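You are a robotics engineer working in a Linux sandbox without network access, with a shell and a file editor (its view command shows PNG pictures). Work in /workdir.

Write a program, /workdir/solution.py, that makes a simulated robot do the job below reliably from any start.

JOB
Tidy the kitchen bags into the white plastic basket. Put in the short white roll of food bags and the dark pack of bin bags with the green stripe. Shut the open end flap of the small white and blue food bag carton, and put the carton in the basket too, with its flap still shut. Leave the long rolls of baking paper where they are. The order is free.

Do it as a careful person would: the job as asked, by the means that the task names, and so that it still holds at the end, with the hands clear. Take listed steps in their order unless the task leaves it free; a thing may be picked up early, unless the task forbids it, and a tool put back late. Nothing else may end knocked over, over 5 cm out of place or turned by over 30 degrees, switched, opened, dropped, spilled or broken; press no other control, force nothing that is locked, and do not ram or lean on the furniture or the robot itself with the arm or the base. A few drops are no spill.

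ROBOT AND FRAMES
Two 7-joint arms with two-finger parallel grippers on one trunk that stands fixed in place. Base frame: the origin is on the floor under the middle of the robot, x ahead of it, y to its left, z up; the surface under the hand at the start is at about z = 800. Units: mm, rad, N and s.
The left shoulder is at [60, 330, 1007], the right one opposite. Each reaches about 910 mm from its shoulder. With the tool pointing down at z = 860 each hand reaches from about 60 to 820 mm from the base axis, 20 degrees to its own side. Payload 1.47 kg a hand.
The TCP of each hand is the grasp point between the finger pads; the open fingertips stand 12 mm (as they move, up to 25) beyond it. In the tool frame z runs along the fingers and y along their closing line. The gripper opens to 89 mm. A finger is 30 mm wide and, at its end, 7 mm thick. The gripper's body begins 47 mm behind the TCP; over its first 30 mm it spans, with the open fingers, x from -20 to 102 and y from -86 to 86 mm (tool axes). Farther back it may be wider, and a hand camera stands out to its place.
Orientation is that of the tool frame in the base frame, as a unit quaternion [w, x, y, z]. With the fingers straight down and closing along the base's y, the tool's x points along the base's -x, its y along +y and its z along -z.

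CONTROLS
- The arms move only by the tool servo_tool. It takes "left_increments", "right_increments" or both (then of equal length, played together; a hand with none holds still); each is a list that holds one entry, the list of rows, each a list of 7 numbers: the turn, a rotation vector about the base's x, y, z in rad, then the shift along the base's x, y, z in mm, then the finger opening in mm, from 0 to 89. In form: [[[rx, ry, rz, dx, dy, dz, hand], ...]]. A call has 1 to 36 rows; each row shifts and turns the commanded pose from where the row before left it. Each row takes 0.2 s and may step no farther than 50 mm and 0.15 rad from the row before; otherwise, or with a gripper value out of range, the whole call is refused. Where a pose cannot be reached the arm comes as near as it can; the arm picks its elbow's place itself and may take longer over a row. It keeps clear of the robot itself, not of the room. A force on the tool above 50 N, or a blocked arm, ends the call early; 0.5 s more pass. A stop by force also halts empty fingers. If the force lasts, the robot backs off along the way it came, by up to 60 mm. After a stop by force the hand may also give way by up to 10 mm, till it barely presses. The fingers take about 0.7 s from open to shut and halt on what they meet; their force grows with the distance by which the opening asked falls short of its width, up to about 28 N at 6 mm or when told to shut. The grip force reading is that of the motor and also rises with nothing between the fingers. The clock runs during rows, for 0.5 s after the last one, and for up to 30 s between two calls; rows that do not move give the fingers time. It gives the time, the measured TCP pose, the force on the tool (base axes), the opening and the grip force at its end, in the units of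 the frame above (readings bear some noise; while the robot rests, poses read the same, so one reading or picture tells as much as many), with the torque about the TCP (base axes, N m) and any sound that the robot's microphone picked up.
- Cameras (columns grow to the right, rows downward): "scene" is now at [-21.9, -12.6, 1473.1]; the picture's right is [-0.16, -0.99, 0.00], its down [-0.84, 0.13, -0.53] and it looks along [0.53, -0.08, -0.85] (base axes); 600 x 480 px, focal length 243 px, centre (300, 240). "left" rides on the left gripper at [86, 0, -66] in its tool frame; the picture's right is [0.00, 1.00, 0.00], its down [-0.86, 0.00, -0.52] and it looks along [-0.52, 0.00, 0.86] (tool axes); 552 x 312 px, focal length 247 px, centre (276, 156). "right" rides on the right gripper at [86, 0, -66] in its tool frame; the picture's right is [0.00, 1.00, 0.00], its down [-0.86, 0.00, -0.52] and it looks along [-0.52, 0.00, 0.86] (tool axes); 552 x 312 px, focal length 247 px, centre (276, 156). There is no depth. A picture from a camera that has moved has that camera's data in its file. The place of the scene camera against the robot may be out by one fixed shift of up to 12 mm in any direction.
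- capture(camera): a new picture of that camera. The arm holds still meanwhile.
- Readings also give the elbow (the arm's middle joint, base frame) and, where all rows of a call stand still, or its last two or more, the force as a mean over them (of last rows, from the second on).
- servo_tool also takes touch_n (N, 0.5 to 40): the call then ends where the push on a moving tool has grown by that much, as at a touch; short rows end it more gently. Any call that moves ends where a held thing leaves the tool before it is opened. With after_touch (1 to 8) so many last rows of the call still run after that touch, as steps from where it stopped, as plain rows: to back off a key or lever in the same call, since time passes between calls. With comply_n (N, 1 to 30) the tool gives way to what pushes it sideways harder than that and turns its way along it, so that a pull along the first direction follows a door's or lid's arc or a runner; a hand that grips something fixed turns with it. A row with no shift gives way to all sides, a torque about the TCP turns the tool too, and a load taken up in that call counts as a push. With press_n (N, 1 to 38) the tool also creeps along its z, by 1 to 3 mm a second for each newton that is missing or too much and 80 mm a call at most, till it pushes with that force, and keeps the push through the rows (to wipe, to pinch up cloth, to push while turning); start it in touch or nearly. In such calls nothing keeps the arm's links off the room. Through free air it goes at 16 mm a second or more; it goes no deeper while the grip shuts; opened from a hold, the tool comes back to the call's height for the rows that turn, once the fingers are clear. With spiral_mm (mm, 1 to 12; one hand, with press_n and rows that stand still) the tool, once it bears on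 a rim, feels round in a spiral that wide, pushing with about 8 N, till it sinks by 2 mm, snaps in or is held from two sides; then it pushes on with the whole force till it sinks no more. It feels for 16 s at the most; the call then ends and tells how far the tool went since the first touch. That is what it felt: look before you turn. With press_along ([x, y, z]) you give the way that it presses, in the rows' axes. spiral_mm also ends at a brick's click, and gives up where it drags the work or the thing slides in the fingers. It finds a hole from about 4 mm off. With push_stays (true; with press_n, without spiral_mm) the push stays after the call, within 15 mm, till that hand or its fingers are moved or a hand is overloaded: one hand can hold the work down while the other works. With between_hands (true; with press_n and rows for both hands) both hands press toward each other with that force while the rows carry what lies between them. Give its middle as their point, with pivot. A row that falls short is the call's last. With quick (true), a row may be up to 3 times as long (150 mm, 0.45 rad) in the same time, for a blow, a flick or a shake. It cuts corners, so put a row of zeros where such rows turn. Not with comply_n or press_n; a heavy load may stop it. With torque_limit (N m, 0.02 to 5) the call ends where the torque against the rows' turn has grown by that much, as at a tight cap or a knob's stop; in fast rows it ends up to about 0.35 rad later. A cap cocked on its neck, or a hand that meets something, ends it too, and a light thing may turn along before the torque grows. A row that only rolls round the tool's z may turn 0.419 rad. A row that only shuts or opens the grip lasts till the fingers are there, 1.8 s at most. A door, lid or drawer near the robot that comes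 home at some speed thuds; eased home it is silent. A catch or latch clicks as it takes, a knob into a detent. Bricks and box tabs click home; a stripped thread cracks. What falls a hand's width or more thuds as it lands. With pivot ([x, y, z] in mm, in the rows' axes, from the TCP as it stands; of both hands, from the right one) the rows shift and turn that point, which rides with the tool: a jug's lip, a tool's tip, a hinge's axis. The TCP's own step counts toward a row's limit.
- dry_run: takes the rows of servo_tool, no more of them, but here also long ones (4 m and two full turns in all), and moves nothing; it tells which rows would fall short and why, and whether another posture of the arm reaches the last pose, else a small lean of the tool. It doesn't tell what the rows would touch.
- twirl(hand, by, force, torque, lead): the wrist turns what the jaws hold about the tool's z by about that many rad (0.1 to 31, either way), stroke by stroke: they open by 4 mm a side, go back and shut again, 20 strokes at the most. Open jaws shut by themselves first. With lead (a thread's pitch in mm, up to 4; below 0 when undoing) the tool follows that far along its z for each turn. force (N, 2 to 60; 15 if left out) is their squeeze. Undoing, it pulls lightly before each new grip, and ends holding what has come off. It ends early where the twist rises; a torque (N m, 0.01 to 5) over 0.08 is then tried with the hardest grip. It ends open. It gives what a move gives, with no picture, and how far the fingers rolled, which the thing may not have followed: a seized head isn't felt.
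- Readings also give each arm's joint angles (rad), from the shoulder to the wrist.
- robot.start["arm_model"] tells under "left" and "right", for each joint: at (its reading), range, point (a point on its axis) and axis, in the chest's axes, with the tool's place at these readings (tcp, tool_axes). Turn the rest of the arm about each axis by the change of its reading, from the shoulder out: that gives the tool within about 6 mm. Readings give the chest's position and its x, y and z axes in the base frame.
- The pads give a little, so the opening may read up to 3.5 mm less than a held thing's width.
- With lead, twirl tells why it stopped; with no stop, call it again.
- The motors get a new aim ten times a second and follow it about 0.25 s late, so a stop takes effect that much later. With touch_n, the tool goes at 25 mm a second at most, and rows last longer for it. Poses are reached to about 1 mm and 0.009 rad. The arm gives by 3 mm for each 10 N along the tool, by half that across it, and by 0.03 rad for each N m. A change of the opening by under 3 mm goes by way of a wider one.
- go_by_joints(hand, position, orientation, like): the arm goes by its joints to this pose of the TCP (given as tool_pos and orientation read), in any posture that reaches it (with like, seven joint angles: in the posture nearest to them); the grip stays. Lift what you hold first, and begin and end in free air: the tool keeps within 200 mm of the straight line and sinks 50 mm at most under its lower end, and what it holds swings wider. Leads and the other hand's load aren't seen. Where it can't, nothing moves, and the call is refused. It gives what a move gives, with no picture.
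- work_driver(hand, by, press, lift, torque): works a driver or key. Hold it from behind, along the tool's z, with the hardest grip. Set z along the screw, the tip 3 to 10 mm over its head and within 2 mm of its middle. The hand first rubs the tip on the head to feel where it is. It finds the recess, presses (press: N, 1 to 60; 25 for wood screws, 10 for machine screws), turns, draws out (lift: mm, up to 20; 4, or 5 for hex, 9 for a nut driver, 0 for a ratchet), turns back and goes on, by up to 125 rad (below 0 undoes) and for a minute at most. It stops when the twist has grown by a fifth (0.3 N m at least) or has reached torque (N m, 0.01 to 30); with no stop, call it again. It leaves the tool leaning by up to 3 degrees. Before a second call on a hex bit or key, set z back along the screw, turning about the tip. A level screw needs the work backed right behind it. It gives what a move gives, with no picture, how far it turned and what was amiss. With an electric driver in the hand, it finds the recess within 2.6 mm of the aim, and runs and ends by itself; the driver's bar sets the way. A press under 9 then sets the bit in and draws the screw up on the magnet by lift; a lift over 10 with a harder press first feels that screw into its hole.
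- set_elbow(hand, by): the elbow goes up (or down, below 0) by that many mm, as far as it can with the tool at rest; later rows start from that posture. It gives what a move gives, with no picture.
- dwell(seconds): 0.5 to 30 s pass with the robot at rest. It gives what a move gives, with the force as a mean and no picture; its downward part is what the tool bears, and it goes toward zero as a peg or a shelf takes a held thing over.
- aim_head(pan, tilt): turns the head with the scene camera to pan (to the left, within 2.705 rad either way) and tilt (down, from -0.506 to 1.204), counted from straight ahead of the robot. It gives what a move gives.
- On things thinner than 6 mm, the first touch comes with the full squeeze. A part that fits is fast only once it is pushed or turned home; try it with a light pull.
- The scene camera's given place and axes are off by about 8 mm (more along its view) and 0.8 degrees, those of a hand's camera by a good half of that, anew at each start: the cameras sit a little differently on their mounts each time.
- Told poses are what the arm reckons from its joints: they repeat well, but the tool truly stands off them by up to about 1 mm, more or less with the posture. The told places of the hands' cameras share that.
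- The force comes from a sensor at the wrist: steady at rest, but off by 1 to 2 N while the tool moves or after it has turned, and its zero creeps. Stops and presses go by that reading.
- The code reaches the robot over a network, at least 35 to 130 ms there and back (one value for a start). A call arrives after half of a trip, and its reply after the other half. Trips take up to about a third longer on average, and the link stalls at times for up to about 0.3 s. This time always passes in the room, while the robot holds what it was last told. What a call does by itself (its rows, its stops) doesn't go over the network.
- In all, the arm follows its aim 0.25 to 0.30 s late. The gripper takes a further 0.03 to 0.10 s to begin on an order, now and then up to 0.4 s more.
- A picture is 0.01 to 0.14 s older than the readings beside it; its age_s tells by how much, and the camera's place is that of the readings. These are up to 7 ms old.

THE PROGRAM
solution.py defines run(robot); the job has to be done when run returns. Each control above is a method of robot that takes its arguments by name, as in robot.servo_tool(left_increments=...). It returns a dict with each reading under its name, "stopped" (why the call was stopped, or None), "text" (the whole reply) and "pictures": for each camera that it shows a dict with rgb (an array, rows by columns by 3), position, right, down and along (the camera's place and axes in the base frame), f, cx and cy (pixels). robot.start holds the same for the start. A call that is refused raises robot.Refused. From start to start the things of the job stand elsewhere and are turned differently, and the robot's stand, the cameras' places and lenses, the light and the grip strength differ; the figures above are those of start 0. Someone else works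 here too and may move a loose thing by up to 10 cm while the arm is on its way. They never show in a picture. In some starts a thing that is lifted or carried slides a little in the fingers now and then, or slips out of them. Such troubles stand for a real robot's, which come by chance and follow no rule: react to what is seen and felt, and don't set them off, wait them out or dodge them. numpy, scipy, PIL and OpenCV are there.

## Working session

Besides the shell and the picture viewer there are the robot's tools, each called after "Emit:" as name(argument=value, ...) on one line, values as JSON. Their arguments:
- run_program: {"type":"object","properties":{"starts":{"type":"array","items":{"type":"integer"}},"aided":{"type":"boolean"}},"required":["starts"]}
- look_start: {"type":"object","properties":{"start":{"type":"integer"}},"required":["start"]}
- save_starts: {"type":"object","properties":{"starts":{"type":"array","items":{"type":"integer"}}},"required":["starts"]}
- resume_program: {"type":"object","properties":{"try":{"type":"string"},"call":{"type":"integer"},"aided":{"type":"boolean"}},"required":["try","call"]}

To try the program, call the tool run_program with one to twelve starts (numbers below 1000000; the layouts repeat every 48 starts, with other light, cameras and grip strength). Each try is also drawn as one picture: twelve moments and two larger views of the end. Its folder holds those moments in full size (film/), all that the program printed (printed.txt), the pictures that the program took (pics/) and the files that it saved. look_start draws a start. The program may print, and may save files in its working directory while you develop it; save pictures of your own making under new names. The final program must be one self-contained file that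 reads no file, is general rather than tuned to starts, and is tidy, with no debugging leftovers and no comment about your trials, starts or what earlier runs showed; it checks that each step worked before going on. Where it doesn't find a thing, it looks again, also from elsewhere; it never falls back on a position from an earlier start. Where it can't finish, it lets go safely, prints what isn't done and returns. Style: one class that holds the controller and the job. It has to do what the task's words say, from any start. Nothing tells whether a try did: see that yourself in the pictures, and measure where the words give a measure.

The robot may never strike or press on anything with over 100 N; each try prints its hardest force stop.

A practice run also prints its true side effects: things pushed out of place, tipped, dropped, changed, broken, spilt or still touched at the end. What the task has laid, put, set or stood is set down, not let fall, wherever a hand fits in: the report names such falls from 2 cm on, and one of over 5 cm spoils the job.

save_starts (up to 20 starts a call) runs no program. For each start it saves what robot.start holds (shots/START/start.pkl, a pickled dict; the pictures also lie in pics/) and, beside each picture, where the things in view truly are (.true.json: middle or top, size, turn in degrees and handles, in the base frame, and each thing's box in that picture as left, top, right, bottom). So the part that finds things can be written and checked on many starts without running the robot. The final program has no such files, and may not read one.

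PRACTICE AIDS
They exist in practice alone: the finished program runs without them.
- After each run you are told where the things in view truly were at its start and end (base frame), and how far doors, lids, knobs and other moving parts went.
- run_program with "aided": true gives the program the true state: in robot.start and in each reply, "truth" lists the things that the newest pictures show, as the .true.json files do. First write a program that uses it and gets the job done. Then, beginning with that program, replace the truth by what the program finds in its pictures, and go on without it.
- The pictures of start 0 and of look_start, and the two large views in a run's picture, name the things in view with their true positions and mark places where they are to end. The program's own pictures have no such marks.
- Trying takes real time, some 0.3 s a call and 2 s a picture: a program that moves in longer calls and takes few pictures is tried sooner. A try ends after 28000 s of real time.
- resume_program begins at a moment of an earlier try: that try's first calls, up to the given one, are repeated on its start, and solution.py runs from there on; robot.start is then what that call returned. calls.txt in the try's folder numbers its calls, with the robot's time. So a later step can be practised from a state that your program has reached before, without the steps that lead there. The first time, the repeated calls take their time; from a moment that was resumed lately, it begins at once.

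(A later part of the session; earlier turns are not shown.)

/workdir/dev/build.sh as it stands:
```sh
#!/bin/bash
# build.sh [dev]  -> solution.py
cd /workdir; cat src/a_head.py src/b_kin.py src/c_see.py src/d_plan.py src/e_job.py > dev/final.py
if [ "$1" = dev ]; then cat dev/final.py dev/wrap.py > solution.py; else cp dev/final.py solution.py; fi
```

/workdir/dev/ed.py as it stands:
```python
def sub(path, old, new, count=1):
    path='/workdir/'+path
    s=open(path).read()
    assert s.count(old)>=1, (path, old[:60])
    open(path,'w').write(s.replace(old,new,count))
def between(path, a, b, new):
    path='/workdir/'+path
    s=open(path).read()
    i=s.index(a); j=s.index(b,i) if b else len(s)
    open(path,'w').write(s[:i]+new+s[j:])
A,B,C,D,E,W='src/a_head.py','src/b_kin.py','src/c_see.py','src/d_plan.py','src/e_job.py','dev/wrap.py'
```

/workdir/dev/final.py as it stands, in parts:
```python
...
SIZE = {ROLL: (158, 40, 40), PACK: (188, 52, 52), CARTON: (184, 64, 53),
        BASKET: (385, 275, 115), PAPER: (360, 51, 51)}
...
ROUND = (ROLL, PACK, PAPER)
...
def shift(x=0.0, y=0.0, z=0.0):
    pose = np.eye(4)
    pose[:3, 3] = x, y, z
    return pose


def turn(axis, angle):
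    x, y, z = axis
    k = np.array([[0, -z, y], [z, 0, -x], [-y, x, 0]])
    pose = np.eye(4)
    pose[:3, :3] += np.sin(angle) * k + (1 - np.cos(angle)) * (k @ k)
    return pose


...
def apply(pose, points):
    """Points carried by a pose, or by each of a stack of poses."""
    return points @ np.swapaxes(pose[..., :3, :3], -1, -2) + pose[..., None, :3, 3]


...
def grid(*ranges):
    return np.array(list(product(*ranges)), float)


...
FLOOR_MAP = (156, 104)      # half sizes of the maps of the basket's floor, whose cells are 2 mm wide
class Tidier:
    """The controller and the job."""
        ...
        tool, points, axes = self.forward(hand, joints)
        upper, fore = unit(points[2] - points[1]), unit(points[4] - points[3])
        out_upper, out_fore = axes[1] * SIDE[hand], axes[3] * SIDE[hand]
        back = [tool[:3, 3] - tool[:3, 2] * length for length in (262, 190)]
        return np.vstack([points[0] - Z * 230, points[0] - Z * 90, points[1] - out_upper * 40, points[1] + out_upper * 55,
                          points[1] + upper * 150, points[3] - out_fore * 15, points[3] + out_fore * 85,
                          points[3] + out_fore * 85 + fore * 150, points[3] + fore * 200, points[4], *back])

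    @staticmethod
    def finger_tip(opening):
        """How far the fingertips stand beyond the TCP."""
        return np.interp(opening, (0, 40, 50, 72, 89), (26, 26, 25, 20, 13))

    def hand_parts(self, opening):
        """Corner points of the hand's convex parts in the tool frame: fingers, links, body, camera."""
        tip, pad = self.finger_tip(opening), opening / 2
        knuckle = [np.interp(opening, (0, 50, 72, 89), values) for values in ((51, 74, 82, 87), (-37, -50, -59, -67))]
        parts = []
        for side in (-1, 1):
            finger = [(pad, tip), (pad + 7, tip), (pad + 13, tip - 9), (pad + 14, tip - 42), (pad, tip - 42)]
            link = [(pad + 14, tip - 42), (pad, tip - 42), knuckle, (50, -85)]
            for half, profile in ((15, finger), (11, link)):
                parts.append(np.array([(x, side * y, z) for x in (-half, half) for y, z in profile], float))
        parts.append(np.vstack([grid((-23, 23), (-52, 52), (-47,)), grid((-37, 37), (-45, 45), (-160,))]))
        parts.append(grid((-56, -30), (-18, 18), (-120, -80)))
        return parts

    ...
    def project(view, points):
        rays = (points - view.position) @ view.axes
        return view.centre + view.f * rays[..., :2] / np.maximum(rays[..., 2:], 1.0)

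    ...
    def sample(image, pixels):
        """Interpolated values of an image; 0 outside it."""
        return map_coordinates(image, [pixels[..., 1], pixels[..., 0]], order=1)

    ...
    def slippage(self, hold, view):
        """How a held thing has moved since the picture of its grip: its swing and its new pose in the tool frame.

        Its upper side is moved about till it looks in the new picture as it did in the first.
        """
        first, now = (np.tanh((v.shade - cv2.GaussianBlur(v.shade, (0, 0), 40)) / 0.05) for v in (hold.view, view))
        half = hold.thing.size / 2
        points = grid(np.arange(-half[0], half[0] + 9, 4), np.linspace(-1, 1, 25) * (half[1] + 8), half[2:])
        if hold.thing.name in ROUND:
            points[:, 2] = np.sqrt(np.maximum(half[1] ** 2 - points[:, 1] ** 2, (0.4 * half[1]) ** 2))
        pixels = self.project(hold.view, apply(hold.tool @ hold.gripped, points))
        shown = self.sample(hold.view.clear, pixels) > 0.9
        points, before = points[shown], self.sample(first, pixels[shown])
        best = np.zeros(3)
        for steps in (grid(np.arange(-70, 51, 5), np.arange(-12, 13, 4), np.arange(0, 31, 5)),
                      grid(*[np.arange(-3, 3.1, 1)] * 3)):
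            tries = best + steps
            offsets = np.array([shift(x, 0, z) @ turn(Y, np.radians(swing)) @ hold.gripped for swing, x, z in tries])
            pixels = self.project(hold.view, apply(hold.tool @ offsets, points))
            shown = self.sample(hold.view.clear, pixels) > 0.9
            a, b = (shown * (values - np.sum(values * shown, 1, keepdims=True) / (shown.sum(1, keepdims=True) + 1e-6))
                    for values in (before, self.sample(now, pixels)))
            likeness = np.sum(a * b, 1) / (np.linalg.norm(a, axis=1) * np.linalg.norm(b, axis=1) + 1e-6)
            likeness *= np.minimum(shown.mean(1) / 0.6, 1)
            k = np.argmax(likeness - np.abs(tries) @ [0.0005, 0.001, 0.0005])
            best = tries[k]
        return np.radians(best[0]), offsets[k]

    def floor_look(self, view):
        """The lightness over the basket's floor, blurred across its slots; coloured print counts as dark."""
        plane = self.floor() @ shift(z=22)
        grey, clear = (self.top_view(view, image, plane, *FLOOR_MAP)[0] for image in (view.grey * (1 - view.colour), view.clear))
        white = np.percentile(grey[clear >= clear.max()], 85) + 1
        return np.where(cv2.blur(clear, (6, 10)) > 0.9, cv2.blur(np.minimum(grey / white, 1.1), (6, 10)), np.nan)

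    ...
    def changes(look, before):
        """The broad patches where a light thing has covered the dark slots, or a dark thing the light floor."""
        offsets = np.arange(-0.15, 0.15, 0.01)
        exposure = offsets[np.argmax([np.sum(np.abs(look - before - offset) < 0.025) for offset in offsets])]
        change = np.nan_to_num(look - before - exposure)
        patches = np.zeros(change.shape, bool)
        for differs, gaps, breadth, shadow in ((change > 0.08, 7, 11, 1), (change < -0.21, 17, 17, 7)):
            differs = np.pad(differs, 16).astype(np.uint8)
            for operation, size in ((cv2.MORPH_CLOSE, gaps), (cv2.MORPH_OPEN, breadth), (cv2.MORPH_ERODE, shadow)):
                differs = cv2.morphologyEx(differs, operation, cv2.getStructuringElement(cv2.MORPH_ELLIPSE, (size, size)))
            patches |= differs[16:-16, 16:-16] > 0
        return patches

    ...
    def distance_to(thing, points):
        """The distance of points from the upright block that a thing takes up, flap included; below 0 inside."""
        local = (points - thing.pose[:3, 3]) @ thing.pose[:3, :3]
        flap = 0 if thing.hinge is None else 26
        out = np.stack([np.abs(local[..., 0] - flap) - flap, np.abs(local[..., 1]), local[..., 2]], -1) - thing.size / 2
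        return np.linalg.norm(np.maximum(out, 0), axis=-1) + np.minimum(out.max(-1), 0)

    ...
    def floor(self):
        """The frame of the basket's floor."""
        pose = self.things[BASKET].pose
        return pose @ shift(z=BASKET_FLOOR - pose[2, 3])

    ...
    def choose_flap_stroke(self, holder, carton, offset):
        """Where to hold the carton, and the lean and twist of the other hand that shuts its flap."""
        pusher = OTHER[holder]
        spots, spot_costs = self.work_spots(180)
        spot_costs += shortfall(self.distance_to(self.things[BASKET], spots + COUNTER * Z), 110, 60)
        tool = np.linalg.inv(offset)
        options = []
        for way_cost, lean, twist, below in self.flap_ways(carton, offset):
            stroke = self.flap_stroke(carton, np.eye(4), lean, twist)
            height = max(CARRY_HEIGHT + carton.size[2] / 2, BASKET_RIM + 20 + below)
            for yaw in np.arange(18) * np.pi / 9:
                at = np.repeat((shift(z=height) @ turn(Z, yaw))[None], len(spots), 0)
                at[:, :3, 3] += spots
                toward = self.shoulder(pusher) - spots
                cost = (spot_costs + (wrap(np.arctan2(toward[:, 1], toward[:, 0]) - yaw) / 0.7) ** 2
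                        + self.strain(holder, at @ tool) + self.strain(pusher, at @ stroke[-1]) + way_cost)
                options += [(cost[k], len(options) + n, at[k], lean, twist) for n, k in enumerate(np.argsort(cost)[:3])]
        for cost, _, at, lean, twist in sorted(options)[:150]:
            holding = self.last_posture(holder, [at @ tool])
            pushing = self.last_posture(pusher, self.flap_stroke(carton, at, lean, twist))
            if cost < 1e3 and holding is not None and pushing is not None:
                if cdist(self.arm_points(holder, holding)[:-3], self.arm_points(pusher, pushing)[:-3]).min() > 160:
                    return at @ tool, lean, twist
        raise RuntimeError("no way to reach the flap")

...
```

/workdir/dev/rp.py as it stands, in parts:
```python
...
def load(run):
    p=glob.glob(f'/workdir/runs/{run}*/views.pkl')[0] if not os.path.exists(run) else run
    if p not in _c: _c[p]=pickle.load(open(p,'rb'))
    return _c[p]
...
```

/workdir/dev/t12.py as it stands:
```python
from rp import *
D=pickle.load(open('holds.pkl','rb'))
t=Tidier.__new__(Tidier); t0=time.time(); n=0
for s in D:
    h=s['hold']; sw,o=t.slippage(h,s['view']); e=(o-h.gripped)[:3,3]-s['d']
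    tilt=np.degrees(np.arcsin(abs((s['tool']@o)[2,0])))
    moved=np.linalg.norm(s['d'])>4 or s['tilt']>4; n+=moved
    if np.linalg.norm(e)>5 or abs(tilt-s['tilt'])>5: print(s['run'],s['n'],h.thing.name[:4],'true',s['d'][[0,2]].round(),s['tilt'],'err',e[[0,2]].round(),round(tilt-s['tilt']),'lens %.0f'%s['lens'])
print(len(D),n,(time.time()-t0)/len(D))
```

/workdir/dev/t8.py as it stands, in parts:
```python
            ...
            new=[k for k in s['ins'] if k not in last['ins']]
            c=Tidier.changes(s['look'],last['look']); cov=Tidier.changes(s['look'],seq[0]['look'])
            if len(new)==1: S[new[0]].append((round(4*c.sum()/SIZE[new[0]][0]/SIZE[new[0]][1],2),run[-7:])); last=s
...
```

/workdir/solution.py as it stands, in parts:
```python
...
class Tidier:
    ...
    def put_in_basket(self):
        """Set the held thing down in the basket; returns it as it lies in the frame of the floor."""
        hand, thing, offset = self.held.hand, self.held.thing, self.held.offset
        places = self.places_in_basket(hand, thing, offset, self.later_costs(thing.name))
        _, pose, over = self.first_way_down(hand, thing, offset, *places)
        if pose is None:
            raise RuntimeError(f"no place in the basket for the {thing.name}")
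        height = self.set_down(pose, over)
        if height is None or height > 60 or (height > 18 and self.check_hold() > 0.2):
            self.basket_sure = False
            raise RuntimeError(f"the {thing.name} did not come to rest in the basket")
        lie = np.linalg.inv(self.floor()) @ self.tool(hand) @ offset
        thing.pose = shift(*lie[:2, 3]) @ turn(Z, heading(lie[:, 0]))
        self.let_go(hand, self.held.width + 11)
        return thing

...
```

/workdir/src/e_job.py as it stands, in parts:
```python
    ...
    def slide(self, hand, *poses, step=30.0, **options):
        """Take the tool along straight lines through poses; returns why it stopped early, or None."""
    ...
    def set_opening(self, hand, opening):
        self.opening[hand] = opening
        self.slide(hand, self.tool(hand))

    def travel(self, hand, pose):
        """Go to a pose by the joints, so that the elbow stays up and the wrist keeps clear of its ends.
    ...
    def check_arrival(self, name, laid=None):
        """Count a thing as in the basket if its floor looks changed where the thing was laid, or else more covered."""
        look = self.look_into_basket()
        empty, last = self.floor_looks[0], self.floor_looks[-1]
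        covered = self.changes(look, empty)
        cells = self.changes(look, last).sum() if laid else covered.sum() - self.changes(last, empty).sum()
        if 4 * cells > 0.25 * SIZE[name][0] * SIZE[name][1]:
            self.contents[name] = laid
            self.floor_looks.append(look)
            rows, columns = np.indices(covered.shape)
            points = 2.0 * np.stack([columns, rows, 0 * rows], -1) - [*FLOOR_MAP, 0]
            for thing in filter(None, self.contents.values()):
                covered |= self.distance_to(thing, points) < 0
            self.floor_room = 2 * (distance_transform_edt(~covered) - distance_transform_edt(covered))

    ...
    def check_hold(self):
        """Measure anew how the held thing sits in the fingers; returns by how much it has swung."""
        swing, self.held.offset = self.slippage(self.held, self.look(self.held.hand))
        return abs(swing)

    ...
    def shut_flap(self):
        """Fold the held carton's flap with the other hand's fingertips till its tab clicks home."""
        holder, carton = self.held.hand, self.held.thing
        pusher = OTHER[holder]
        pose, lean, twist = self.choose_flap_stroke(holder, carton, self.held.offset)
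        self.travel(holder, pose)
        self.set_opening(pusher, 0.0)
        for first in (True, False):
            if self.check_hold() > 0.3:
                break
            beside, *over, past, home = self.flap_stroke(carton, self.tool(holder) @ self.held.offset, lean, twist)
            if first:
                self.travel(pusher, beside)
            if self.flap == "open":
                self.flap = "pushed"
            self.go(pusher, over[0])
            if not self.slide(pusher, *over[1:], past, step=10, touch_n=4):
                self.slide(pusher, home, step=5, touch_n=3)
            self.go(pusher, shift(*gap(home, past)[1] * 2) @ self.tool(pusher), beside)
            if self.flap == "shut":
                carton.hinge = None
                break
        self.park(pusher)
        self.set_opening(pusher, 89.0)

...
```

```bash
cd /workdir/dev; cat > t13.py <<'E'
from rp import *
D=pickle.load(open('holds.pkl','rb'))
self=Tidier.__new__(Tidier)
def slippage(hold, view, sig=40, sc=0.05, pen=1, ends=False, K=1, margin=8):
        first, now = (np.tanh((v.shade - cv2.GaussianBlur(v.shade, (0, 0), sig)) / sc) for v in (hold.view, view))
        half = hold.thing.size / 2
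        points = grid(np.arange(-half[0], half[0] + 9, 4), np.linspace(-1, 1, 25) * (half[1] + margin), half[2:])
        if hold.thing.name in ROUND:
            points[:, 2] = np.sqrt(np.maximum(half[1] ** 2 - points[:, 1] ** 2, (0.4 * half[1]) ** 2))
        pixels = self.project(hold.view, apply(hold.tool @ hold.gripped, points))
        shown = self.sample(hold.view.clear, pixels) > 0.9
        points, before = points[shown], self.sample(first, pixels[shown])
        def like(tries):
            offsets = np.array([shift(x, 0, z) @ turn(Y, np.radians(swing)) @ hold.gripped for swing, x, z in tries])
            pixels = self.project(hold.view, apply(hold.tool @ offsets, points))
            shown = self.sample(hold.view.clear, pixels) > 0.9
            a, b = (shown * (values - np.sum(values * shown, 1, keepdims=True) / (shown.sum(1, keepdims=True) + 1e-6))
                    for values in (before, self.sample(now, pixels)))
            likeness = np.sum(a * b, 1) / (np.linalg.norm(a, axis=1) * np.linalg.norm(b, axis=1) + 1e-6)
            likeness *= np.minimum(shown.mean(1) / 0.6, 1)
            return likeness - np.abs(tries) @ (np.array([0.0005, 0.001, 0.0005])*pen), offsets
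        tries=grid(np.arange(-70, 51, 5), np.arange(-12, 13, 4), np.arange(0, 31, 5))
        l,_=like(tries)
        tries=np.vstack([b+grid(*[np.arange(-3, 3.1, 1)] * 3) for b in tries[np.argsort(-l)[:K]]])
        l,o=like(tries); k=np.argmax(l)
        return np.radians(tries[k,0]), o[k], l[k]
def ev(show=False,**kw):
    bad=[];E=[]
    for s in D:
        h=s['hold']; sw,o,l=slippage(h,s['view'],**kw); e=(o-h.gripped)[:3,3]-s['d']
        E.append(np.linalg.norm(e))
        if E[-1]>6: bad.append(f"{s['run'][-2:]}@{s['n']}:{E[-1]:.0f}"+(f"/{l:.2f}" if show else ''))
    print(kw,len(bad),np.mean(E).round(2),' '.join(bad),flush=True)
if __name__=='__main__':
    from multiprocessing import Pool
    def f(kw): ev(**kw)
    Pool(2).map(f,eval(sys.argv[1]),1)
E
OMP_NUM_THREADS=1 timeout 570 python3 t13.py '[dict(show=True),dict(sig=12),dict(sig=6,sc=0.03),dict(sig=12,K=4),dict(pen=4),dict(sig=12,pen=4,K=4),dict(sc=0.15),dict(sig=20,sc=.1,pen=4,K=4)]'
```

```text
{'sig': 12} 8 1.85 28@164:13 28@166:10 28@170:10 33@86:18 41@73:8 41@75:8 52@88:6 52@90:19
{} 13 3.21 28@164:22/0.67 17@119:9/0.49 27@60:16/0.42 t5@110:12/0.67 31@85:14/0.45 34@88:14/0.30 48@261:14/0.69 52@88:25/0.94 52@90:24/0.93 52@87:32/0.90 52@89:31/0.90 64@104:15/0.50 64@106:15/0.49
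{'sig': 6, 'sc': 0.03} 6 1.61 28@164:13 28@166:9 33@86:27 34@88:7 52@88:6 52@90:7
{'sig': 12, 'K': 4} 7 2.03 28@164:22 28@166:22 28@170:10 33@86:18 22@68:9 52@88:19 52@90:19
{'pen': 4} 10 2.7 28@164:20 28@166:7 17@119:9 27@60:16 t5@110:19 48@261:14 52@88:24 52@90:24 52@87:26 52@89:25
{'sc': 0.15} 13 3.21 28@164:22 28@166:21 17@119:12 27@60:17 t5@110:19 34@88:7 48@261:14 52@88:24 52@90:24 52@87:32 52@89:31 64@104:15 64@106:17
{'sig': 12, 'pen': 4, 'K': 4} 4 1.34 28@164:6 28@166:10 52@88:6 52@90:7
{'sig': 20, 'sc': 0.1, 'pen': 4, 'K': 4} 7 1.94 28@164:8 28@166:8 28@170:10 48@261:14 52@88:19 52@90:19 52@89:25
```

```bash
cd /workdir/dev; OMP_NUM_THREADS=1 timeout 570 python3 t13.py '[dict(sig=6,sc=.03,pen=4),dict(sig=6,sc=.03,pen=4,K=4),dict(sig=8,sc=.03,pen=3),dict(sig=8,sc=.03,pen=3,K=4),dict(sig=4,sc=.02,pen=3,K=4),dict(sig=8,sc=.05,pen=2,K=4,show=True)]'
```

```text
{'sig': 6, 'sc': 0.03, 'pen': 4} 5 1.53 28@164:13 28@166:14 33@86:20 52@88:6 52@90:7
{'sig': 6, 'sc': 0.03, 'pen': 4, 'K': 4} 4 1.4 28@170:12 33@86:20 52@88:6 52@90:7
{'sig': 8, 'sc': 0.03, 'pen': 3} 6 1.6 28@164:11 28@166:11 33@86:17 34@88:6 52@88:6 52@90:7
{'sig': 8, 'sc': 0.03, 'pen': 3, 'K': 4} 5 1.38 28@164:7 28@166:7 22@68:7 52@88:6 52@90:7
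{'sig': 4, 'sc': 0.02, 'pen': 3, 'K': 4} 3 1.36 33@86:18 52@88:12 52@90:10
{'sig': 8, 'sc': 0.05, 'pen': 2, 'K': 4} 6 1.47 28@164:7/0.59 28@166:7/0.60 33@86:14/0.23 22@68:11/0.59 52@88:6/0.50 52@90:7/0.47
```

```bash
cd /workdir/dev; python3 - <<'E'
from ed import *
sub(C, "cv2.GaussianBlur(v.shade, (0, 0), 40)) / 0.05)", "cv2.GaussianBlur(v.shade, (0, 0), 8)) / 0.03)")
between(C, "        best = np.zeros(3)\n        for steps in (grid(np.arange(-70", "    def floor_look", '''        best = np.zeros((1, 3))
        for steps in (grid(range(-70, 51, 5), range(-12, 13, 4), range(0, 31, 5)), grid(*[range(-3, 4)] * 3)):
            tries = (best[:, None] + steps).reshape(-1, 3)
            offsets = np.array([shift(x, 0, z) @ turn(Y, np.radians(swing)) @ hold.gripped for swing, x, z in tries])
            pixels = self.project(hold.view, apply(hold.tool @ offsets, points))
            shown = self.sample(hold.view.clear, pixels) > 0.9
            a, b = (shown * (values - np.sum(values * shown, 1, keepdims=True) / (shown.sum(1, keepdims=True) + 1e-6))
                    for values in (before, self.sample(now, pixels)))
            likeness = np.sum(a * b, 1) / (np.linalg.norm(a, axis=1) * np.linalg.norm(b, axis=1) + 1e-6)
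            likeness *= np.minimum(shown.mean(1) / 0.6, 1)
            order = np.argsort(np.abs(tries) @ [0.0015, 0.003, 0.0015] - likeness)
            best = tries[order[:4]]
        return np.radians(best[0, 0]), offsets[order[0]]

''')
between(C, "    @staticmethod\n    def changes(", "        patches = np.zeros", '''    @staticmethod
    def difference(look, before):
        """How much lighter the basket's floor has become, apart from a change of the camera's exposure."""
        offsets = np.arange(-0.15, 0.15, 0.01)
        exposure = offsets[np.argmax([np.sum(np.abs(look - before - offset) < 0.025) for offset in offsets])]
        return np.nan_to_num(look - before - exposure)

    def changes(self, look, before):
        """The broad patches where a light thing has covered the dark slots, or a dark thing the light floor."""
        change = self.difference(look, before)
''')
between(E, "        covered = self.changes(look, empty)\n", "            for thing in filter(None", '''        covered = self.changes(look, empty)
        rows, columns = np.indices(covered.shape)
        points = 2.0 * np.stack([columns, rows, 0 * rows], -1) - [*FLOOR_MAP, 0]
        where_laid = laid and np.mean(np.abs(self.difference(look, last))[self.distance_to(laid, points) < 0] > 0.08) > 0.35
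        if where_laid or 4 * (covered.sum() - self.changes(last, empty).sum()) > 0.25 * SIZE[name][0] * SIZE[name][1]:
            self.contents[name] = laid
            self.floor_looks.append(look)
''')
sub(E, '''        self.travel(holder, pose)
        self.set_opening(pusher, 0.0)
        for first in (True, False):
            if self.check_hold() > 0.3:
                break
''', '''        self.travel(holder, pose @ np.linalg.inv(self.held.offset))
        self.set_opening(pusher, 0.0)
        for first in (True, False):
            if self.check_hold() > 0.3:
                break
            self.slide(holder, pose @ np.linalg.inv(self.held.offset))
''')
sub(D, "return at @ tool, lean, twist", "return at, lean, twist")
sub(D, '"""Where to hold the carton, and the lean', '"""The pose to hold the carton at, and the lean')
E
./build.sh dev; sed -n '/def check_arrival/,/the steps/p' ../src/e_job.py; python3 t12.py; sed -i 's/Tidier.changes(/Tidier.changes(Tidier,/g' t8.py; grep -n "choose_flap_stroke" p1.py | cut -c1-60
```

```text
    def check_arrival(self, name, laid=None):
        """Count a thing as in the basket if its floor looks changed where the thing was laid, or else more covered."""
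        look = self.look_into_basket()
        empty, last = self.floor_looks[0], self.floor_looks[-1]
        covered = self.changes(look, empty)
        rows, columns = np.indices(covered.shape)
        points = 2.0 * np.stack([columns, rows, 0 * rows], -1) - [*FLOOR_MAP, 0]
        where_laid = laid and np.mean(np.abs(self.difference(look, last))[self.distance_to(laid, points) < 0] > 0.08) > 0.35
        if where_laid or 4 * (covered.sum() - self.changes(last, empty).sum()) > 0.25 * SIZE[name][0] * SIZE[name][1]:
            self.contents[name] = laid
            self.floor_looks.append(look)
            for thing in filter(None, self.contents.values()):
                covered |= self.distance_to(thing, points) < 0
            self.floor_room = 2 * (distance_transform_edt(~covered) - distance_transform_edt(covered))

    # ---------------------------------------------------------------- the steps of the job
023_start28 164 cart true [ 5. 12.] 12 err [-4.  5.] -2 lens 33
023_start28 166 cart true [ 4. 12.] 12 err [-4.  6.] -2 lens 33
023_start33 86 bin  true [0. 5.] 38 err [-1. -0.] -37 lens 44
029_start22 68 cart true [1. 0.] 0 err [-6.  3.] 1 lens 22
030_start31 60 cart true [ 1. -0.] 12 err [-1.  0.] -9 lens 24
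030_start43 78 cart true [0. 0.] 12 err [-0. -0.] -8 lens 94
031_start52 88 cart true [1. 8.] 3 err [-3.  5.] -3 lens 34
031_start52 90 cart true [1. 7.] 3 err [-3.  6.] -3 lens 34
138 37 0.29954289180645044
31:                p,le,tw=t.choose_flap_stroke(g.hand,th,g.
```

```bash
cd /workdir/dev; python3 - <<'E'
from ed import *
sub(E, "height is None or height > 60 or", "height is None or height > 48 or")
E
./build.sh dev; python3 -c "import ast;ast.parse(open('/workdir/solution.py').read())"
```

```text
(no output)
```

Emit:
run_program(starts=[65,71,72,73,74,75,76,77,78,79,80,81], aided=true)

```text
start 65: the program ran to its end; ended at 203 s after 100 calls; force stops 0; side effects: none; picture: runs/037_start65/film.png
truly, at the start (base frame, mm): food bag roll middle [431.0, -14.0, 820.0], turned -12.0 degrees; carton flap middle [579.0, 245.0, 857.0], turned to 99.2 degrees (shut 0.0, open 170.0); food bag carton middle [696.0, 213.0, 826.0], turned 165.0 degrees; roll of bin bags middle [284.0, 89.0, 826.0], turned -98.0 degrees; rear dust tab middle [603.0, 217.0, 827.0], turned to 0.0 degrees (shut 0.0, open 150.0)
truly, at the end (base frame, mm): food bag roll middle [775.0, -333.0, 825.0], turned -32.0 degrees; food bag carton middle [727.0, -473.0, 830.0], turned -122.0 degrees; roll of bin bags middle [656.0, -429.0, 830.0], turned 58.0 degrees
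truly, parts that move: carton flap turns from 0 (shut) to 170 (open) degrees: 99.2 at the start, 0 to 99.2 on the way, 0 at the end; rear dust tab turns from 0 (shut) to 150 (open) degrees: 0 at the start, 0 to 0 on the way, 0 at the end; front dust tab turns from 0 (shut) to 150 (open) degrees: 0 at the start, 0 to 0 on the way, 0 at the end; second drawer slides from 0 (shut) to 595 (open) mm: 0 at the start, 0 to 0 on the way, 0 at the end; kitchen scale tare button slides from 0 (shut) to 2 (open) mm: -0 at the start, -0 to -0 on the way, -0 at the end; third drawer slides from 0 (shut) to 595 (open) mm: 0 at the start, 0 to 0 on the way, 0 at the end

start 71: the program ran to its end; ended at 236 s after 131 calls; force stops 0; side effects: none; picture: runs/037_start71/film.png
truly, at the start (base frame, mm): food bag roll middle [445.0, -23.0, 820.0], turned -82.0 degrees; white basket top [571.0, -297.0, 804.0], turned 176.0 degrees; carton flap middle [774.0, 200.0, 857.0], turned to 99.5 degrees (shut 0.0, open 170.0); food bag carton middle [816.0, 87.0, 826.0], turned 110.0 degrees; roll of bin bags middle [219.0, 288.0, 826.0], turned 83.0 degrees; white basket middle [571.0, -297.0, 857.0], turned 176.0 degrees
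truly, at the end (base frame, mm): food bag roll middle [667.0, -308.0, 825.0], turned 86.0 degrees; carton flap middle [442.0, -249.0, 828.0], turned to 0.0 degrees (shut 0.0, open 170.0); food bag carton middle [535.0, -257.0, 830.0], turned 175.0 degrees; roll of bin bags middle [522.0, -346.0, 830.0], turned -4.0 degrees
truly, parts that move: carton flap turns from 0 (shut) to 170 (open) degrees: 99.5 at the start, -0 to 99.6 on the way, 0 at the end; rear dust tab turns from 0 (shut) to 150 (open) degrees: 0 at the start, 0 to 0 on the way, 0 at the end; second drawer slides from 0 (shut) to 595 (open) mm: 0 at the start, 0 to 0 on the way, 0 at the end; front dust tab turns from 0 (shut) to 150 (open) degrees: 0 at the start, 0 to 0 on the way, 0 at the end; end cupboard door turns from 0 (shut) to 108 (open) degrees: 0 at the start, 0 to 0 on the way, 0 at the end; kitchen scale tare button slides from 0 (shut) to 2 (open) mm: -0 at the start, -0 to -0 on the way, -0 at the end; top drawer slides from 0 (shut) to 595 (open) mm: 0 at the start, 0 to 0 on the way, 0 at the end; third drawer slides from 0 (shut) to 595 (open) mm: 0 at the start, 0 to 0 on the way, 0 at the end

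start 72: the program ran to its end; ended at 198 s after 104 calls; force stops 0; side effects: none; picture: runs/037_start72/film.png
truly, at the start (base frame, mm): food bag roll middle [637.0, 57.0, 820.0], turned 165.0 degrees; white basket top [778.0, -398.0, 804.0], turned 102.0 degrees; carton flap middle [672.0, 339.0, 857.0], turned to 99.2 degrees (shut 0.0, open 170.0); food bag carton middle [711.0, 225.0, 826.0], turned 109.0 degrees; roll of bin bags middle [440.0, 69.0, 826.0], turned 178.0 degrees
truly, at the end (base frame, mm): food bag roll middle [762.0, -316.0, 825.0], turned -168.0 degrees; carton flap middle [699.0, -488.0, 828.0], turned to 0.0 degrees (shut 0.0, open 170.0); food bag carton middle [790.0, -469.0, 830.0], turned -168.0 degrees; roll of bin bags middle [781.0, -380.0, 830.0], turned 12.0 degrees
truly, parts that move: carton flap turns from 0 (shut) to 170 (open) degrees: 99.2 at the start, -0 to 99.2 on the way, 0 at the end; rear dust tab turns from 0 (shut) to 150 (open) degrees: 0 at the start, 0 to 0 on the way, 0 at the end; second drawer slides from 0 (shut) to 595 (open) mm: 0 at the start, 0 to 0 on the way, 0 at the end; kitchen scale tare button slides from 0 (shut) to 2 (open) mm: -0 at the start, -0 to -0 on the way, -0 at the end

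start 73: the program ran to its end; ended at 229 s after 134 calls; force stops 0; side effects: none; picture: runs/037_start73/film.png
truly, at the start (base frame, mm): food bag roll middle [523.0, 124.0, 820.0], turned 175.0 degrees; white basket top [719.0, -410.0, 804.0], turned 36.0 degrees; carton flap middle [875.0, -111.0, 857.0], turned to 99.2 degrees (shut 0.0, open 170.0); food bag carton middle [764.0, -64.0, 826.0], turned -23.0 degrees; roll of bin bags middle [330.0, 117.0, 826.0], turned -122.0 degrees
truly, at the end (base frame, mm): food bag roll middle [797.0, -355.0, 825.0], turned 125.0 degrees; carton flap middle [638.0, -526.0, 828.0], turned to 0.0 degrees (shut 0.0, open 170.0); food bag carton middle [714.0, -472.0, 830.0], turned -145.0 degrees; roll of bin bags middle [651.0, -398.0, 830.0], turned 36.0 degrees
truly, parts that move: carton flap turns from 0 (shut) to 170 (open) degrees: 99.2 at the start, -0 to 99.2 on the way, 0 at the end; second drawer slides from 0 (shut) to 595 (open) mm: 0 at the start, 0 to 0 on the way, 0 at the end; third drawer slides from 0 (shut) to 595 (open) mm: 0 at the start, 0 to 0 on the way, 0 at the end; top drawer slides from 0 (shut) to 595 (open) mm: 0 at the start, 0 to 0 on the way, 0 at the end
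Setback 58 the carton slipped from the fingers
Setback 85 the carton slipped from the fingers

start 74: the program ran to its end; ended at 202 s after 100 calls; force stops 0; side effects: none; picture: runs/037_start74/film.png
truly, at the start (base frame, mm): food bag roll middle [448.0, 152.0, 820.0], turned 21.0 degrees; white basket top [580.0, -312.0, 804.0], turned -159.0 degrees; carton flap middle [640.0, 213.0, 857.0], turned to 99.2 degrees (shut 0.0, open 170.0); food bag carton middle [698.0, 107.0, 826.0], turned 118.0 degrees; roll of bin bags middle [274.0, 287.0, 826.0], turned -156.0 degrees; rear dust tab middle [636.0, 177.0, 827.0], turned to 0.0 degrees (shut 0.0, open 150.0); white basket middle [580.0, -312.0, 857.0], turned -159.0 degrees
truly, at the end (base frame, mm): food bag roll middle [672.0, -281.0, 825.0], turned 111.0 degrees; carton flap middle [493.0, -397.0, 828.0], turned to 0.0 degrees (shut 0.0, open 170.0); food bag carton middle [580.0, -363.0, 830.0], turned -159.0 degrees; roll of bin bags middle [522.0, -289.0, 830.0], turned -158.0 degrees
truly, parts that move: carton flap turns from 0 (shut) to 170 (open) degrees: 99.2 at the start, -0 to 99.2 on the way, 0 at the end; rear dust tab turns from 0 (shut) to 150 (open) degrees: 0 at the start, 0 to 0 on the way, 0 at the end; top drawer slides from 0 (shut) to 595 (open) mm: 0 at the start, 0 to 0 on the way, 0 at the end; kitchen scale tare button slides from 0 (shut) to 2 (open) mm: -0 at the start, -0 to -0 on the way, -0 at the end; second drawer slides from 0 (shut) to 595 (open) mm: 0 at the start, 0 to 0 on the way, 0 at the end; end cupboard door turns from 0 (shut) to 108 (open) degrees: 0 at the start, 0 to 0 on the way, 0 at the end

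start 75: the program ran to its end; ended at 168 s after 88 calls; force stops 0; side effects: none; picture: runs/037_start75/film.png
truly, at the start (base frame, mm): food bag roll middle [574.0, 83.0, 820.0], turned 94.0 degrees; white basket top [510.0, -340.0, 804.0], turned 170.0 degrees; carton flap middle [856.0, 17.0, 857.0], turned to 99.2 degrees (shut 0.0, open 170.0); food bag carton middle [736.0, 28.0, 826.0], turned -5.0 degrees; roll of bin bags middle [258.0, 266.0, 826.0], turned -54.0 degrees; white basket middle [510.0, -340.0, 857.0], turned 170.0 degrees; unwrapped baking paper roll middle [665.0, 297.0, 825.0], turned 0.0 degrees
truly, at the end (base frame, mm): food bag roll middle [610.0, -360.0, 825.0], turned 81.0 degrees; white basket top [510.0, -340.0, 804.0], turned 170.0 degrees; food bag carton middle [459.0, -373.0, 830.0], turned -11.0 degrees; roll of bin bags middle [477.0, -279.0, 830.0], turned -10.0 degrees
truly, parts that move: carton flap turns from 0 (shut) to 170 (open) degrees: 99.2 at the start, -0 to 99.2 on the way, 0 at the end; top drawer slides from 0 (shut) to 595 (open) mm: 0 at the start, 0 to 0 on the way, 0 at the end; second drawer slides from 0 (shut) to 595 (open) mm: 0 at the start, 0 to 0 on the way, 0 at the end; third drawer slides from 0 (shut) to 595 (open) mm: 0 at the start, 0 to 0 on the way, 0 at the end; end cupboard door turns from 0 (shut) to 108 (open) degrees: 0 at the start, 0 to 0 on the way, 0 at the end

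start 76: the program ran to its end; ended at 202 s after 109 calls; force stops 0; side effects: none; picture: runs/037_start76/film.png
truly, at the start (base frame, mm): food bag roll middle [535.0, 100.0, 820.0], turned -145.0 degrees; white basket top [565.0, -391.0, 804.0], turned -173.0 degrees; carton flap middle [888.0, 269.0, 857.0], turned to 99.2 degrees (shut 0.0, open 170.0); food bag carton middle [856.0, 153.0, 826.0], turned 75.0 degrees; roll of bin bags middle [374.0, 130.0, 826.0], turned 82.0 degrees; unwrapped baking paper roll middle [665.0, 304.0, 825.0], turned 0.0 degrees
truly, at the end (base frame, mm): food bag roll middle [459.0, -397.0, 825.0], turned -83.0 degrees; white basket top [565.0, -391.0, 804.0], turned -173.0 degrees; carton flap middle [691.0, -333.0, 828.0], turned to 0.0 degrees (shut 0.0, open 170.0); food bag carton middle [599.0, -343.0, 830.0], turned 7.0 degrees; roll of bin bags middle [610.0, -432.0, 830.0], turned -173.0 degrees
truly, parts that move: carton flap turns from 0 (shut) to 170 (open) degrees: 99.2 at the start, -0 to 99.2 on the way, 0 at the end; top drawer slides from 0 (shut) to 595 (open) mm: 0 at the start, 0 to 0 on the way, 0 at the end; second drawer slides from 0 (shut) to 595 (open) mm: 0 at the start, 0 to 0 on the way, 0 at the end; third drawer slides from 0 (shut) to 595 (open) mm: 0 at the start, 0 to 0 on the way, 0 at the end; end cupboard door turns from 0 (shut) to 108 (open) degrees: 0 at the start, 0 to 0 on the way, 0 at the end; kitchen scale tare button slides from 0 (shut) to 2 (open) mm: -0 at the start, -0 to -0 on the way, -0 at the end
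Setback 37 the bin bag pack slipped from the fingers

start 77: the program ran to its end; ended at 277 s after 159 calls; force stops 0; side effects: none; picture: runs/037_start77/film.png
truly, at the start (base frame, mm): food bag roll middle [507.0, 117.0, 820.0], turned -103.0 degrees; white basket top [643.0, -323.0, 804.0], turned 160.0 degrees; carton flap middle [766.0, 69.0, 857.0], turned to 99.2 degrees (shut 0.0, open 170.0); food bag carton middle [670.0, 143.0, 826.0], turned -38.0 degrees; roll of bin bags middle [324.0, 150.0, 826.0], turned -63.0 degrees; white basket middle [643.0, -323.0, 857.0], turned 160.0 degrees
truly, at the end (base frame, mm): food bag roll middle [732.0, -363.0, 825.0], turned 70.0 degrees; white basket top [643.0, -323.0, 804.0], turned 160.0 degrees; carton flap middle [536.0, -240.0, 828.0], turned to 0.0 degrees (shut 0.0, open 170.0); food bag carton middle [623.0, -272.0, 830.0], turned 160.0 degrees; roll of bin bags middle [587.0, -355.0, 830.0], turned 160.0 degrees
truly, parts that move: carton flap turns from 0 (shut) to 170 (open) degrees: 99.2 at the start, -0 to 99.2 on the way, 0 at the end; second drawer slides from 0 (shut) to 595 (open) mm: 0 at the start, 0 to 0 on the way, 0 at the end; third drawer slides from 0 (shut) to 595 (open) mm: 0 at the start, 0 to 0 on the way, 0 at the end; top drawer slides from 0 (shut) to 595 (open) mm: 0 at the start, 0 to 0 on the way, 0 at the end; front dust tab turns from 0 (shut) to 150 (open) degrees: 0 at the start, 0 to 0 on the way, 0 at the end
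Setback 18 the food bag roll slipped from the fingers
Setback 58 the bin bag pack slipped from the fingers
Setback 116 the carton slipped from the fingers

start 78: the program ran to its end; ended at 215 s after 102 calls; force stops 0; side effects: none; picture: runs/037_start78/film.png
truly, at the start (base frame, mm): food bag roll middle [587.0, 56.0, 820.0], turned -161.0 degrees; white basket top [546.0, -257.0, 804.0], turned -112.0 degrees; carton flap middle [795.0, 212.0, 857.0], turned to 99.2 degrees (shut 0.0, open 170.0); food bag carton middle [684.0, 261.0, 826.0], turned -24.0 degrees; roll of bin bags middle [474.0, 203.0, 826.0], turned -4.0 degrees; white basket middle [546.0, -257.0, 857.0], turned -112.0 degrees
truly, at the end (base frame, mm): food bag roll middle [514.0, -344.0, 825.0], turned -22.0 degrees; white basket top [546.0, -257.0, 804.0], turned -112.0 degrees; food bag carton middle [603.0, -231.0, 830.0], turned 67.0 degrees; roll of bin bags middle [520.0, -197.0, 830.0], turned -112.0 degrees
truly, parts that move: carton flap turns from 0 (shut) to 170 (open) degrees: 99.2 at the start, -0 to 99.2 on the way, 0 at the end; second drawer slides from 0 (shut) to 595 (open) mm: 0 at the start, 0 to 0 on the way, 0 at the end; end cupboard door turns from 0 (shut) to 108 (open) degrees: 0 at the start, 0 to 0 on the way, 0 at the end; kitchen scale tare button slides from 0 (shut) to 2 (open) mm: -0 at the start, -0 to -0 on the way, -0 at the end; third drawer slides from 0 (shut) to 595 (open) mm: 0 at the start, 0 to 0 on the way, 0 at the end

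start 79: the program ran to its end; ended at 184 s after 95 calls; force stops 0; side effects: none; picture: runs/037_start79/film.png
truly, at the start (base frame, mm): food bag roll middle [450.0, 74.0, 820.0], turned 0.0 degrees; white basket top [743.0, -233.0, 804.0], turned 0.0 degrees; carton flap middle [812.0, 304.0, 857.0], turned to 99.2 degrees (shut 0.0, open 170.0); food bag carton middle [764.0, 193.0, 826.0], turned 67.0 degrees; roll of bin bags middle [378.0, 341.0, 826.0], turned 112.0 degrees; unwrapped baking paper roll middle [665.0, 459.0, 825.0], turned 0.0 degrees
truly, at the end (base frame, mm): food bag roll middle [732.0, -274.0, 825.0], turned -177.0 degrees; white basket top [743.0, -232.0, 804.0], turned 0.0 degrees; carton flap middle [612.0, -174.0, 828.0], turned to 0.1 degrees (shut 0.0, open 170.0); food bag carton middle [705.0, -174.0, 830.0], turned -180.0 degrees; roll of bin bags middle [845.0, -234.0, 829.0], turned -92.0 degrees
truly, parts that move: carton flap turns from 0 (shut) to 170 (open) degrees: 99.2 at the start, -0 to 99.2 on the way, 0.1 at the end; top drawer slides from 0 (shut) to 595 (open) mm: 0 at the start, 0 to 0 on the way, 0 at the end; second drawer slides from 0 (shut) to 595 (open) mm: 0 at the start, 0 to 0 on the way, 0 at the end; end cupboard door turns from 0 (shut) to 108 (open) degrees: 0 at the start, 0 to 0 on the way, 0 at the end; kitchen scale tare button slides from 0 (shut) to 2 (open) mm: -0 at the start, -0 to -0 on the way, -0 at the end
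Setback 19 the food bag roll slipped from the fingers
Setback 89 the carton slipped from the fingers

start 80: the program ran to its end; ended at 376 s after 217 calls; force stops 0; side effects: none; picture: runs/037_start80/film.png
truly, at the start (base frame, mm): food bag roll middle [374.0, 97.0, 820.0], turned -165.0 degrees; white basket top [646.0, -359.0, 804.0], turned 145.0 degrees; carton flap middle [547.0, -96.0, 857.0], turned to 99.2 degrees (shut 0.0, open 170.0); food bag carton middle [556.0, 25.0, 826.0], turned -94.0 degrees; roll of bin bags middle [287.0, 305.0, 826.0], turned 7.0 degrees; front dust tab middle [528.0, -64.0, 827.0], turned to 0.0 degrees (shut 0.0, open 150.0); white basket middle [646.0, -359.0, 857.0], turned 145.0 degrees
truly, at the end (base frame, mm): food bag roll middle [571.0, -309.0, 825.0], turned 55.0 degrees; white basket top [646.0, -359.0, 804.0], turned 145.0 degrees; carton flap middle [778.0, -407.0, 828.0], turned to 0.0 degrees (shut 0.0, open 170.0); food bag carton middle [702.0, -354.0, 830.0], turned -35.0 degrees; roll of bin bags middle [659.0, -426.0, 829.0], turned 146.0 degrees
truly, parts that move: carton flap turns from 0 (shut) to 170 (open) degrees: 99.2 at the start, -0 to 99.2 on the way, 0 at the end; front dust tab turns from 0 (shut) to 150 (open) degrees: 0 at the start, 0 to 0 on the way, 0 at the end; top drawer slides from 0 (shut) to 595 (open) mm: 0 at the start, 0 to 0 on the way, 0 at the end; second drawer slides from 0 (shut) to 595 (open) mm: 0 at the start, 0 to 0 on the way, 0 at the end; end cupboard door turns from 0 (shut) to 108 (open) degrees: 0 at the start, 0 to 0 on the way, 0 at the end
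Setback 51 the bin bag pack slipped from the fingers
Setback 72 the bin bag pack slipped from the fingers
Setback 93 the bin bag pack slipped from the fingers
Setback 135 the carton slipped from the fingers
Setback 158 the carton slipped from the fingers
Setback 177 the carton slipped from the fingers

start 81: the program ran to its end; ended at 311 s after 171 calls; force stops 0; side effects: none; picture: runs/037_start81/film.png
truly, at the start (base frame, mm): food bag roll middle [372.0, 46.0, 820.0], turned 2.0 degrees; white basket top [786.0, -329.0, 804.0], turned -81.0 degrees; carton flap middle [816.0, -1.0, 857.0], turned to 99.2 degrees (shut 0.0, open 170.0); food bag carton middle [760.0, 106.0, 826.0], turned -62.0 degrees; roll of bin bags middle [320.0, 296.0, 826.0], turned 102.0 degrees
truly, at the end (base frame, mm): food bag roll middle [773.0, -252.0, 824.0], turned -171.0 degrees; carton flap middle [705.0, -433.0, 828.0], turned to 0.0 degrees (shut 0.0, open 170.0); food bag carton middle [797.0, -419.0, 830.0], turned -171.0 degrees; roll of bin bags middle [786.0, -322.0, 829.0], turned -172.0 degrees
truly, parts that move: carton flap turns from 0 (shut) to 170 (open) degrees: 99.2 at the start, -0 to 99.2 on the way, 0 at the end; front dust tab turns from 0 (shut) to 150 (open) degrees: 0 at the start, 0 to 0 on the way, 0 at the end; second drawer slides from 0 (shut) to 595 (open) mm: 0 at the start, 0 to 0 on the way, 0 at the end; kitchen scale tare button slides from 0 (shut) to 2 (open) mm: -0 at the start, -0 to -0 on the way, -0 at the end; top drawer slides from 0 (shut) to 595 (open) mm: 0 at the start, 0 to 0 on the way, 0 at the end
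Setback 50 the bin bag pack slipped from the fingers
Setback 68 the bin bag pack slipped from the fingers
Setback 128 the carton slipped from the fingers
```

```bash
cd /workdir/dev; python3 sum.py 037 | cut -c1-260 | grep -v slipped; awk '{n=substr($0,2,3)+0} n>=80' ../runs/037_start79/log.txt | cut -c1-200;  awk '$1>=85 && $1<=92' ../runs/037_start79/calls.log | sed 's/ q \[[^]]*\]//' | cut -c1-250
```

```text
037_start65 |R sdx1.1 arr0.71 |P sdl2.2 arr0.38 |C > h sdl-0.2 |C h <click@85> sdl0.2 arr0.52 [100  203]cpu 18
037_start71 |R NB@11[-47,26] sdx0.0 arr0.93 |P > h sdl0.7 |P sdl1.5 arr0.82 |C f:carton@79(0.79 e8,-4,0 [0,0,1]99) > h sdl-1.7 |C h <click@118> sdl0.4 arr0.97 [131  236]cpu 26
037_start72 |R sdx0.5 arr0.57 |P sdx0.3 arr0.99 |C c:carton@50(0.77 e-1,5,-0 [0,0,1]65) > h sdx-0.8 |C h <click@88> sdx-0.7 arr0.80 [104  198]cpu 19
037_start73 |R sdx10.1 arr0.97 |P sdl7.5 arr1.09 |C 
   |C arrNO f:carton@67(0.98 e2,16,-0 [0,0,1]65) c:carton@71(0.93 e-1,2,-1 [0,0,1]82) h 
   |C STOP@86 arrNO f:carton@97(0.92 e-10,20,-1 [0,0,1]65) c:carton@100(0.89 e0,1,0 None0) c:carton@102(0.85 e-0,3,0 [0,0,1]48) c:carton@104(0.84 e-0,2,0 [0,0,1]48) h <click@119> sdl-0.9 arr0.88 [134  229]cpu 31
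037_start74 |R sdx1.1 arr0.85 |P sdl2.5 arr1.08 |C > h sdl0.3 |C h <click@85> sdl-0.8 arr1.03 [100  202]cpu 18
037_start75 |R NB@12[83,-54] sdx1.1 arr0.90 |P sdl3.5 arr1.13 |C NB@58[-3,3] h <click@74> sdl-0.6 arr1.08 [ 88  168]cpu 24
037_start76 |R sdx1.0 arr0.85 |P 
   |P arrNO sdl2.9 arr1.13 |C draw c:carton@68(1.0 e2,-10,-0 [0,0,1]99) STOP@71 h <click@95> sdl0.2 arr0.77 [109  202]cpu 24
037_start77 |R 
   |R arrNO sdx0.7 arr0.95 |P 
   |P arrNO sdl2.4 arr1.02 |C > h sdl-0.5 |C 
   |C arrNO f:carton@125(0.99 e24,2,-1 [0,0,1]65) c:carton@129(0.76 e-12,5,-0 [0,0,1]99) c:carton@131(0.88 e-6,2,-0 [0,0,1]82) h <click@145> sdl0.3 arr1.14 [159  276]cpu 30
037_start78 |R NB@11[42,40] sdx1.3 arr0.70 |P sdl1.7 arr0.72 |C > h sdl-0.2 |C h <click@89> sdl-0.1 arr0.65 [102  215]cpu 20
037_start79 |R f:paper@5(0.98 e54,18,1) 
   |R arr0.88 |P sdx1.9 arr1.45 |C draw c:carton@46(0.95 e-0,1,-0 [0,0,1]82) > h sdl1.4 |C h <click@83> 
   |C arr1.57 [ 95  184]cpu 20
037_start80 |R NB@16[44,24] sdx2.4 arr0.90 |P 
   |P arrNO 
   |P arrNO 
   |P arrNO sdl8.3 arr1.08 |C 
   |C arrNO f:carton@143(0.98 e20,11,0 [0,0,1]65) c:carton@147(1.0 e0,-1,0 [0,0,1]82) NB@149[0,-1] c:carton@152(1.0 e1,-1,0 [0,0,1]82) 
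   |C arrNO f:carton@166(0.99 e20,13,-1 [0,0,1]65) c:carton@170(0.99 e1,-3,0 [0,0,1]48) 
   |C arrNO f:carton@185(0.84 e20,14,-1 [0,0,1]65) c:carton@189(0.91 e1,-1,0 [0,0,1]48) h <click@203> sdl4.2 arr0.66 [217  376]cpu 40
037_start81 |R sdx8.2 arr0.83 |P 
   |P arrNO 
   |P arrNO sdx0.3 arr1.10 |C c:carton@101(1.0 e2,2,0 [0,0,1]82) > h sdl-1.8 |C 
   |C arrNO f:carton@137(0.99 e-7,-7,-2 [0,0,1]65) c:carton@141(0.92 e3,3,-0 [0,0,1]65) h <click@156> sdx-0.1 arr0.80 [171  311]cpu 35
[ 83  162]    heard click
[ 86  168]   put_in_basket
[ 89  175]  SETBACK the carton slipped from the fingers
[ 89  175]  tidy carton
[ 93  179]     close right basket (742,-233) y-0 sc 0.93 seen 0.87 z1.01  | err [-1.0, -1.0] dyaw -0.5
[ 93  179]     arrival carton False True share 1.57
[ 95  184]  END cpu 20
85 166.8 go_by_joints   left pos [174.1, 574.9, 1200.5] w 0.0 gf 22.8 F [-1.0, -1.7, 0.3] T [0.25, -0.15, 0.0]  
86 168.3 servo_tool   left pos [174.4, 574.8, 1200.4] w 88.8 gf 0.2 F [-0.9, -1.6, 0.5] T [0.23, -0.16, 0.0]  
87 170.8 go_by_joints   right pos [700.2, -192.3, 992.4] w 62.8 gf 8.6 F [0.0, 0.2, -0.5] T [-0.02, 0.01, 0.01]  
89 175.1 dwell     thud
89 175.1 servo_tool  {'touch_n': 4} right pos [700.5, -192.4, 949.9] w 60.4 gf 0.0 F [0.0, -0.4, 0.2] T [0.04, 0.0, 0.01]  
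90 176.4 servo_tool   right pos [700.0, -192.4, 981.4] w 60.4 gf 0.0 F [-0.4, -0.2, -0.1] T [0.03, -0.06, -0.02]  
91 177.6 servo_tool   right pos [700.0, -192.3, 981.3] w 88.8 gf 0.0 F [-0.3, -0.3, -0.3] T [0.04, -0.04, -0.01]  
92 179.4 go_by_joints   right pos [627.4, -250.4, 1179.9] w 88.8 gf 0.0 F [-0.1, 0.3, -0.1] T [-0.04, -0.02, -0.03]  
```

```bash
cd /workdir; awk '$1>=15 && $1<=20' runs/037_start79/calls.log | sed 's/ q \[[^]]*\]//' | cut -c1-200; cat > solution.py <<'E'
def run(robot):
    robot.dwell(seconds=1)
E
```

```text
15 34.4 servo_tool   right pos [451.1, 76.6, 833.8] w 40.0 gf 27.4 F [-0.2, -0.1, 0.2] T [-0.02, -0.07, -0.01]  
16 34.4 capture right    
17 36.7 servo_tool   right pos [451.7, 76.6, 983.7] w 40.0 gf 28.4 F [-0.2, 0.0, -1.1] T [0.0, -0.03, 0.0]  
19 41.3 dwell     
19 41.3 go_by_joints   right pos [649.7, -233.0, 983.2] w 0.0 gf 14.5 F [-0.1, 0.2, 0.0] T [-0.02, -0.01, 0.0]  
20 42.8 servo_tool   right pos [649.7, -232.9, 983.2] w 88.8 gf 0.1 F [-0.1, 0.2, -0.2] T [-0.01, 0.0, 0.0]  
```

Emit:
resume_program(try="037_start77", call=20)

```text
start 77: the program ran to its end; ended at 39 s after 1 calls; force stops 0; side effects: none; picture: runs/038_start77/film.png
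truly, at the start (base frame, mm): food bag roll middle [507.0, 117.0, 820.0], turned -103.0 degrees; white basket top [643.0, -323.0, 804.0], turned 160.0 degrees; carton flap middle [766.0, 69.0, 857.0], turned to 99.2 degrees (shut 0.0, open 170.0); food bag carton middle [670.0, 143.0, 826.0], turned -38.0 degrees; roll of bin bags middle [324.0, 150.0, 826.0], turned -63.0 degrees; white basket middle [643.0, -323.0, 857.0], turned 160.0 degrees
truly, at the end (base frame, mm): food bag roll middle [508.0, 119.0, 821.0], turned -104.0 degrees; white basket top [643.0, -323.0, 804.0], turned 160.0 degrees; carton flap middle [766.0, 69.0, 857.0], turned to 99.2 degrees (shut 0.0, open 170.0); food bag carton middle [670.0, 143.0, 826.0], turned -38.0 degrees; roll of bin bags middle [324.0, 150.0, 826.0], turned -63.0 degrees; white basket middle [643.0, -323.0, 857.0], turned 160.0 degrees
truly, parts that move: carton flap turns from 0 (shut) to 170 (open) degrees: 99.2 at the start, 99.2 to 99.2 on the way, 99.2 at the end; kitchen scale tare button slides from 0 (shut) to 2 (open) mm: -0 at the start, -0 to -0 on the way, -0 at the end; second drawer slides from 0 (shut) to 595 (open) mm: 0 at the start, 0 to 0 on the way, 0 at the end; third drawer slides from 0 (shut) to 595 (open) mm: 0 at the start, 0 to 0 on the way, 0 at the end
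```

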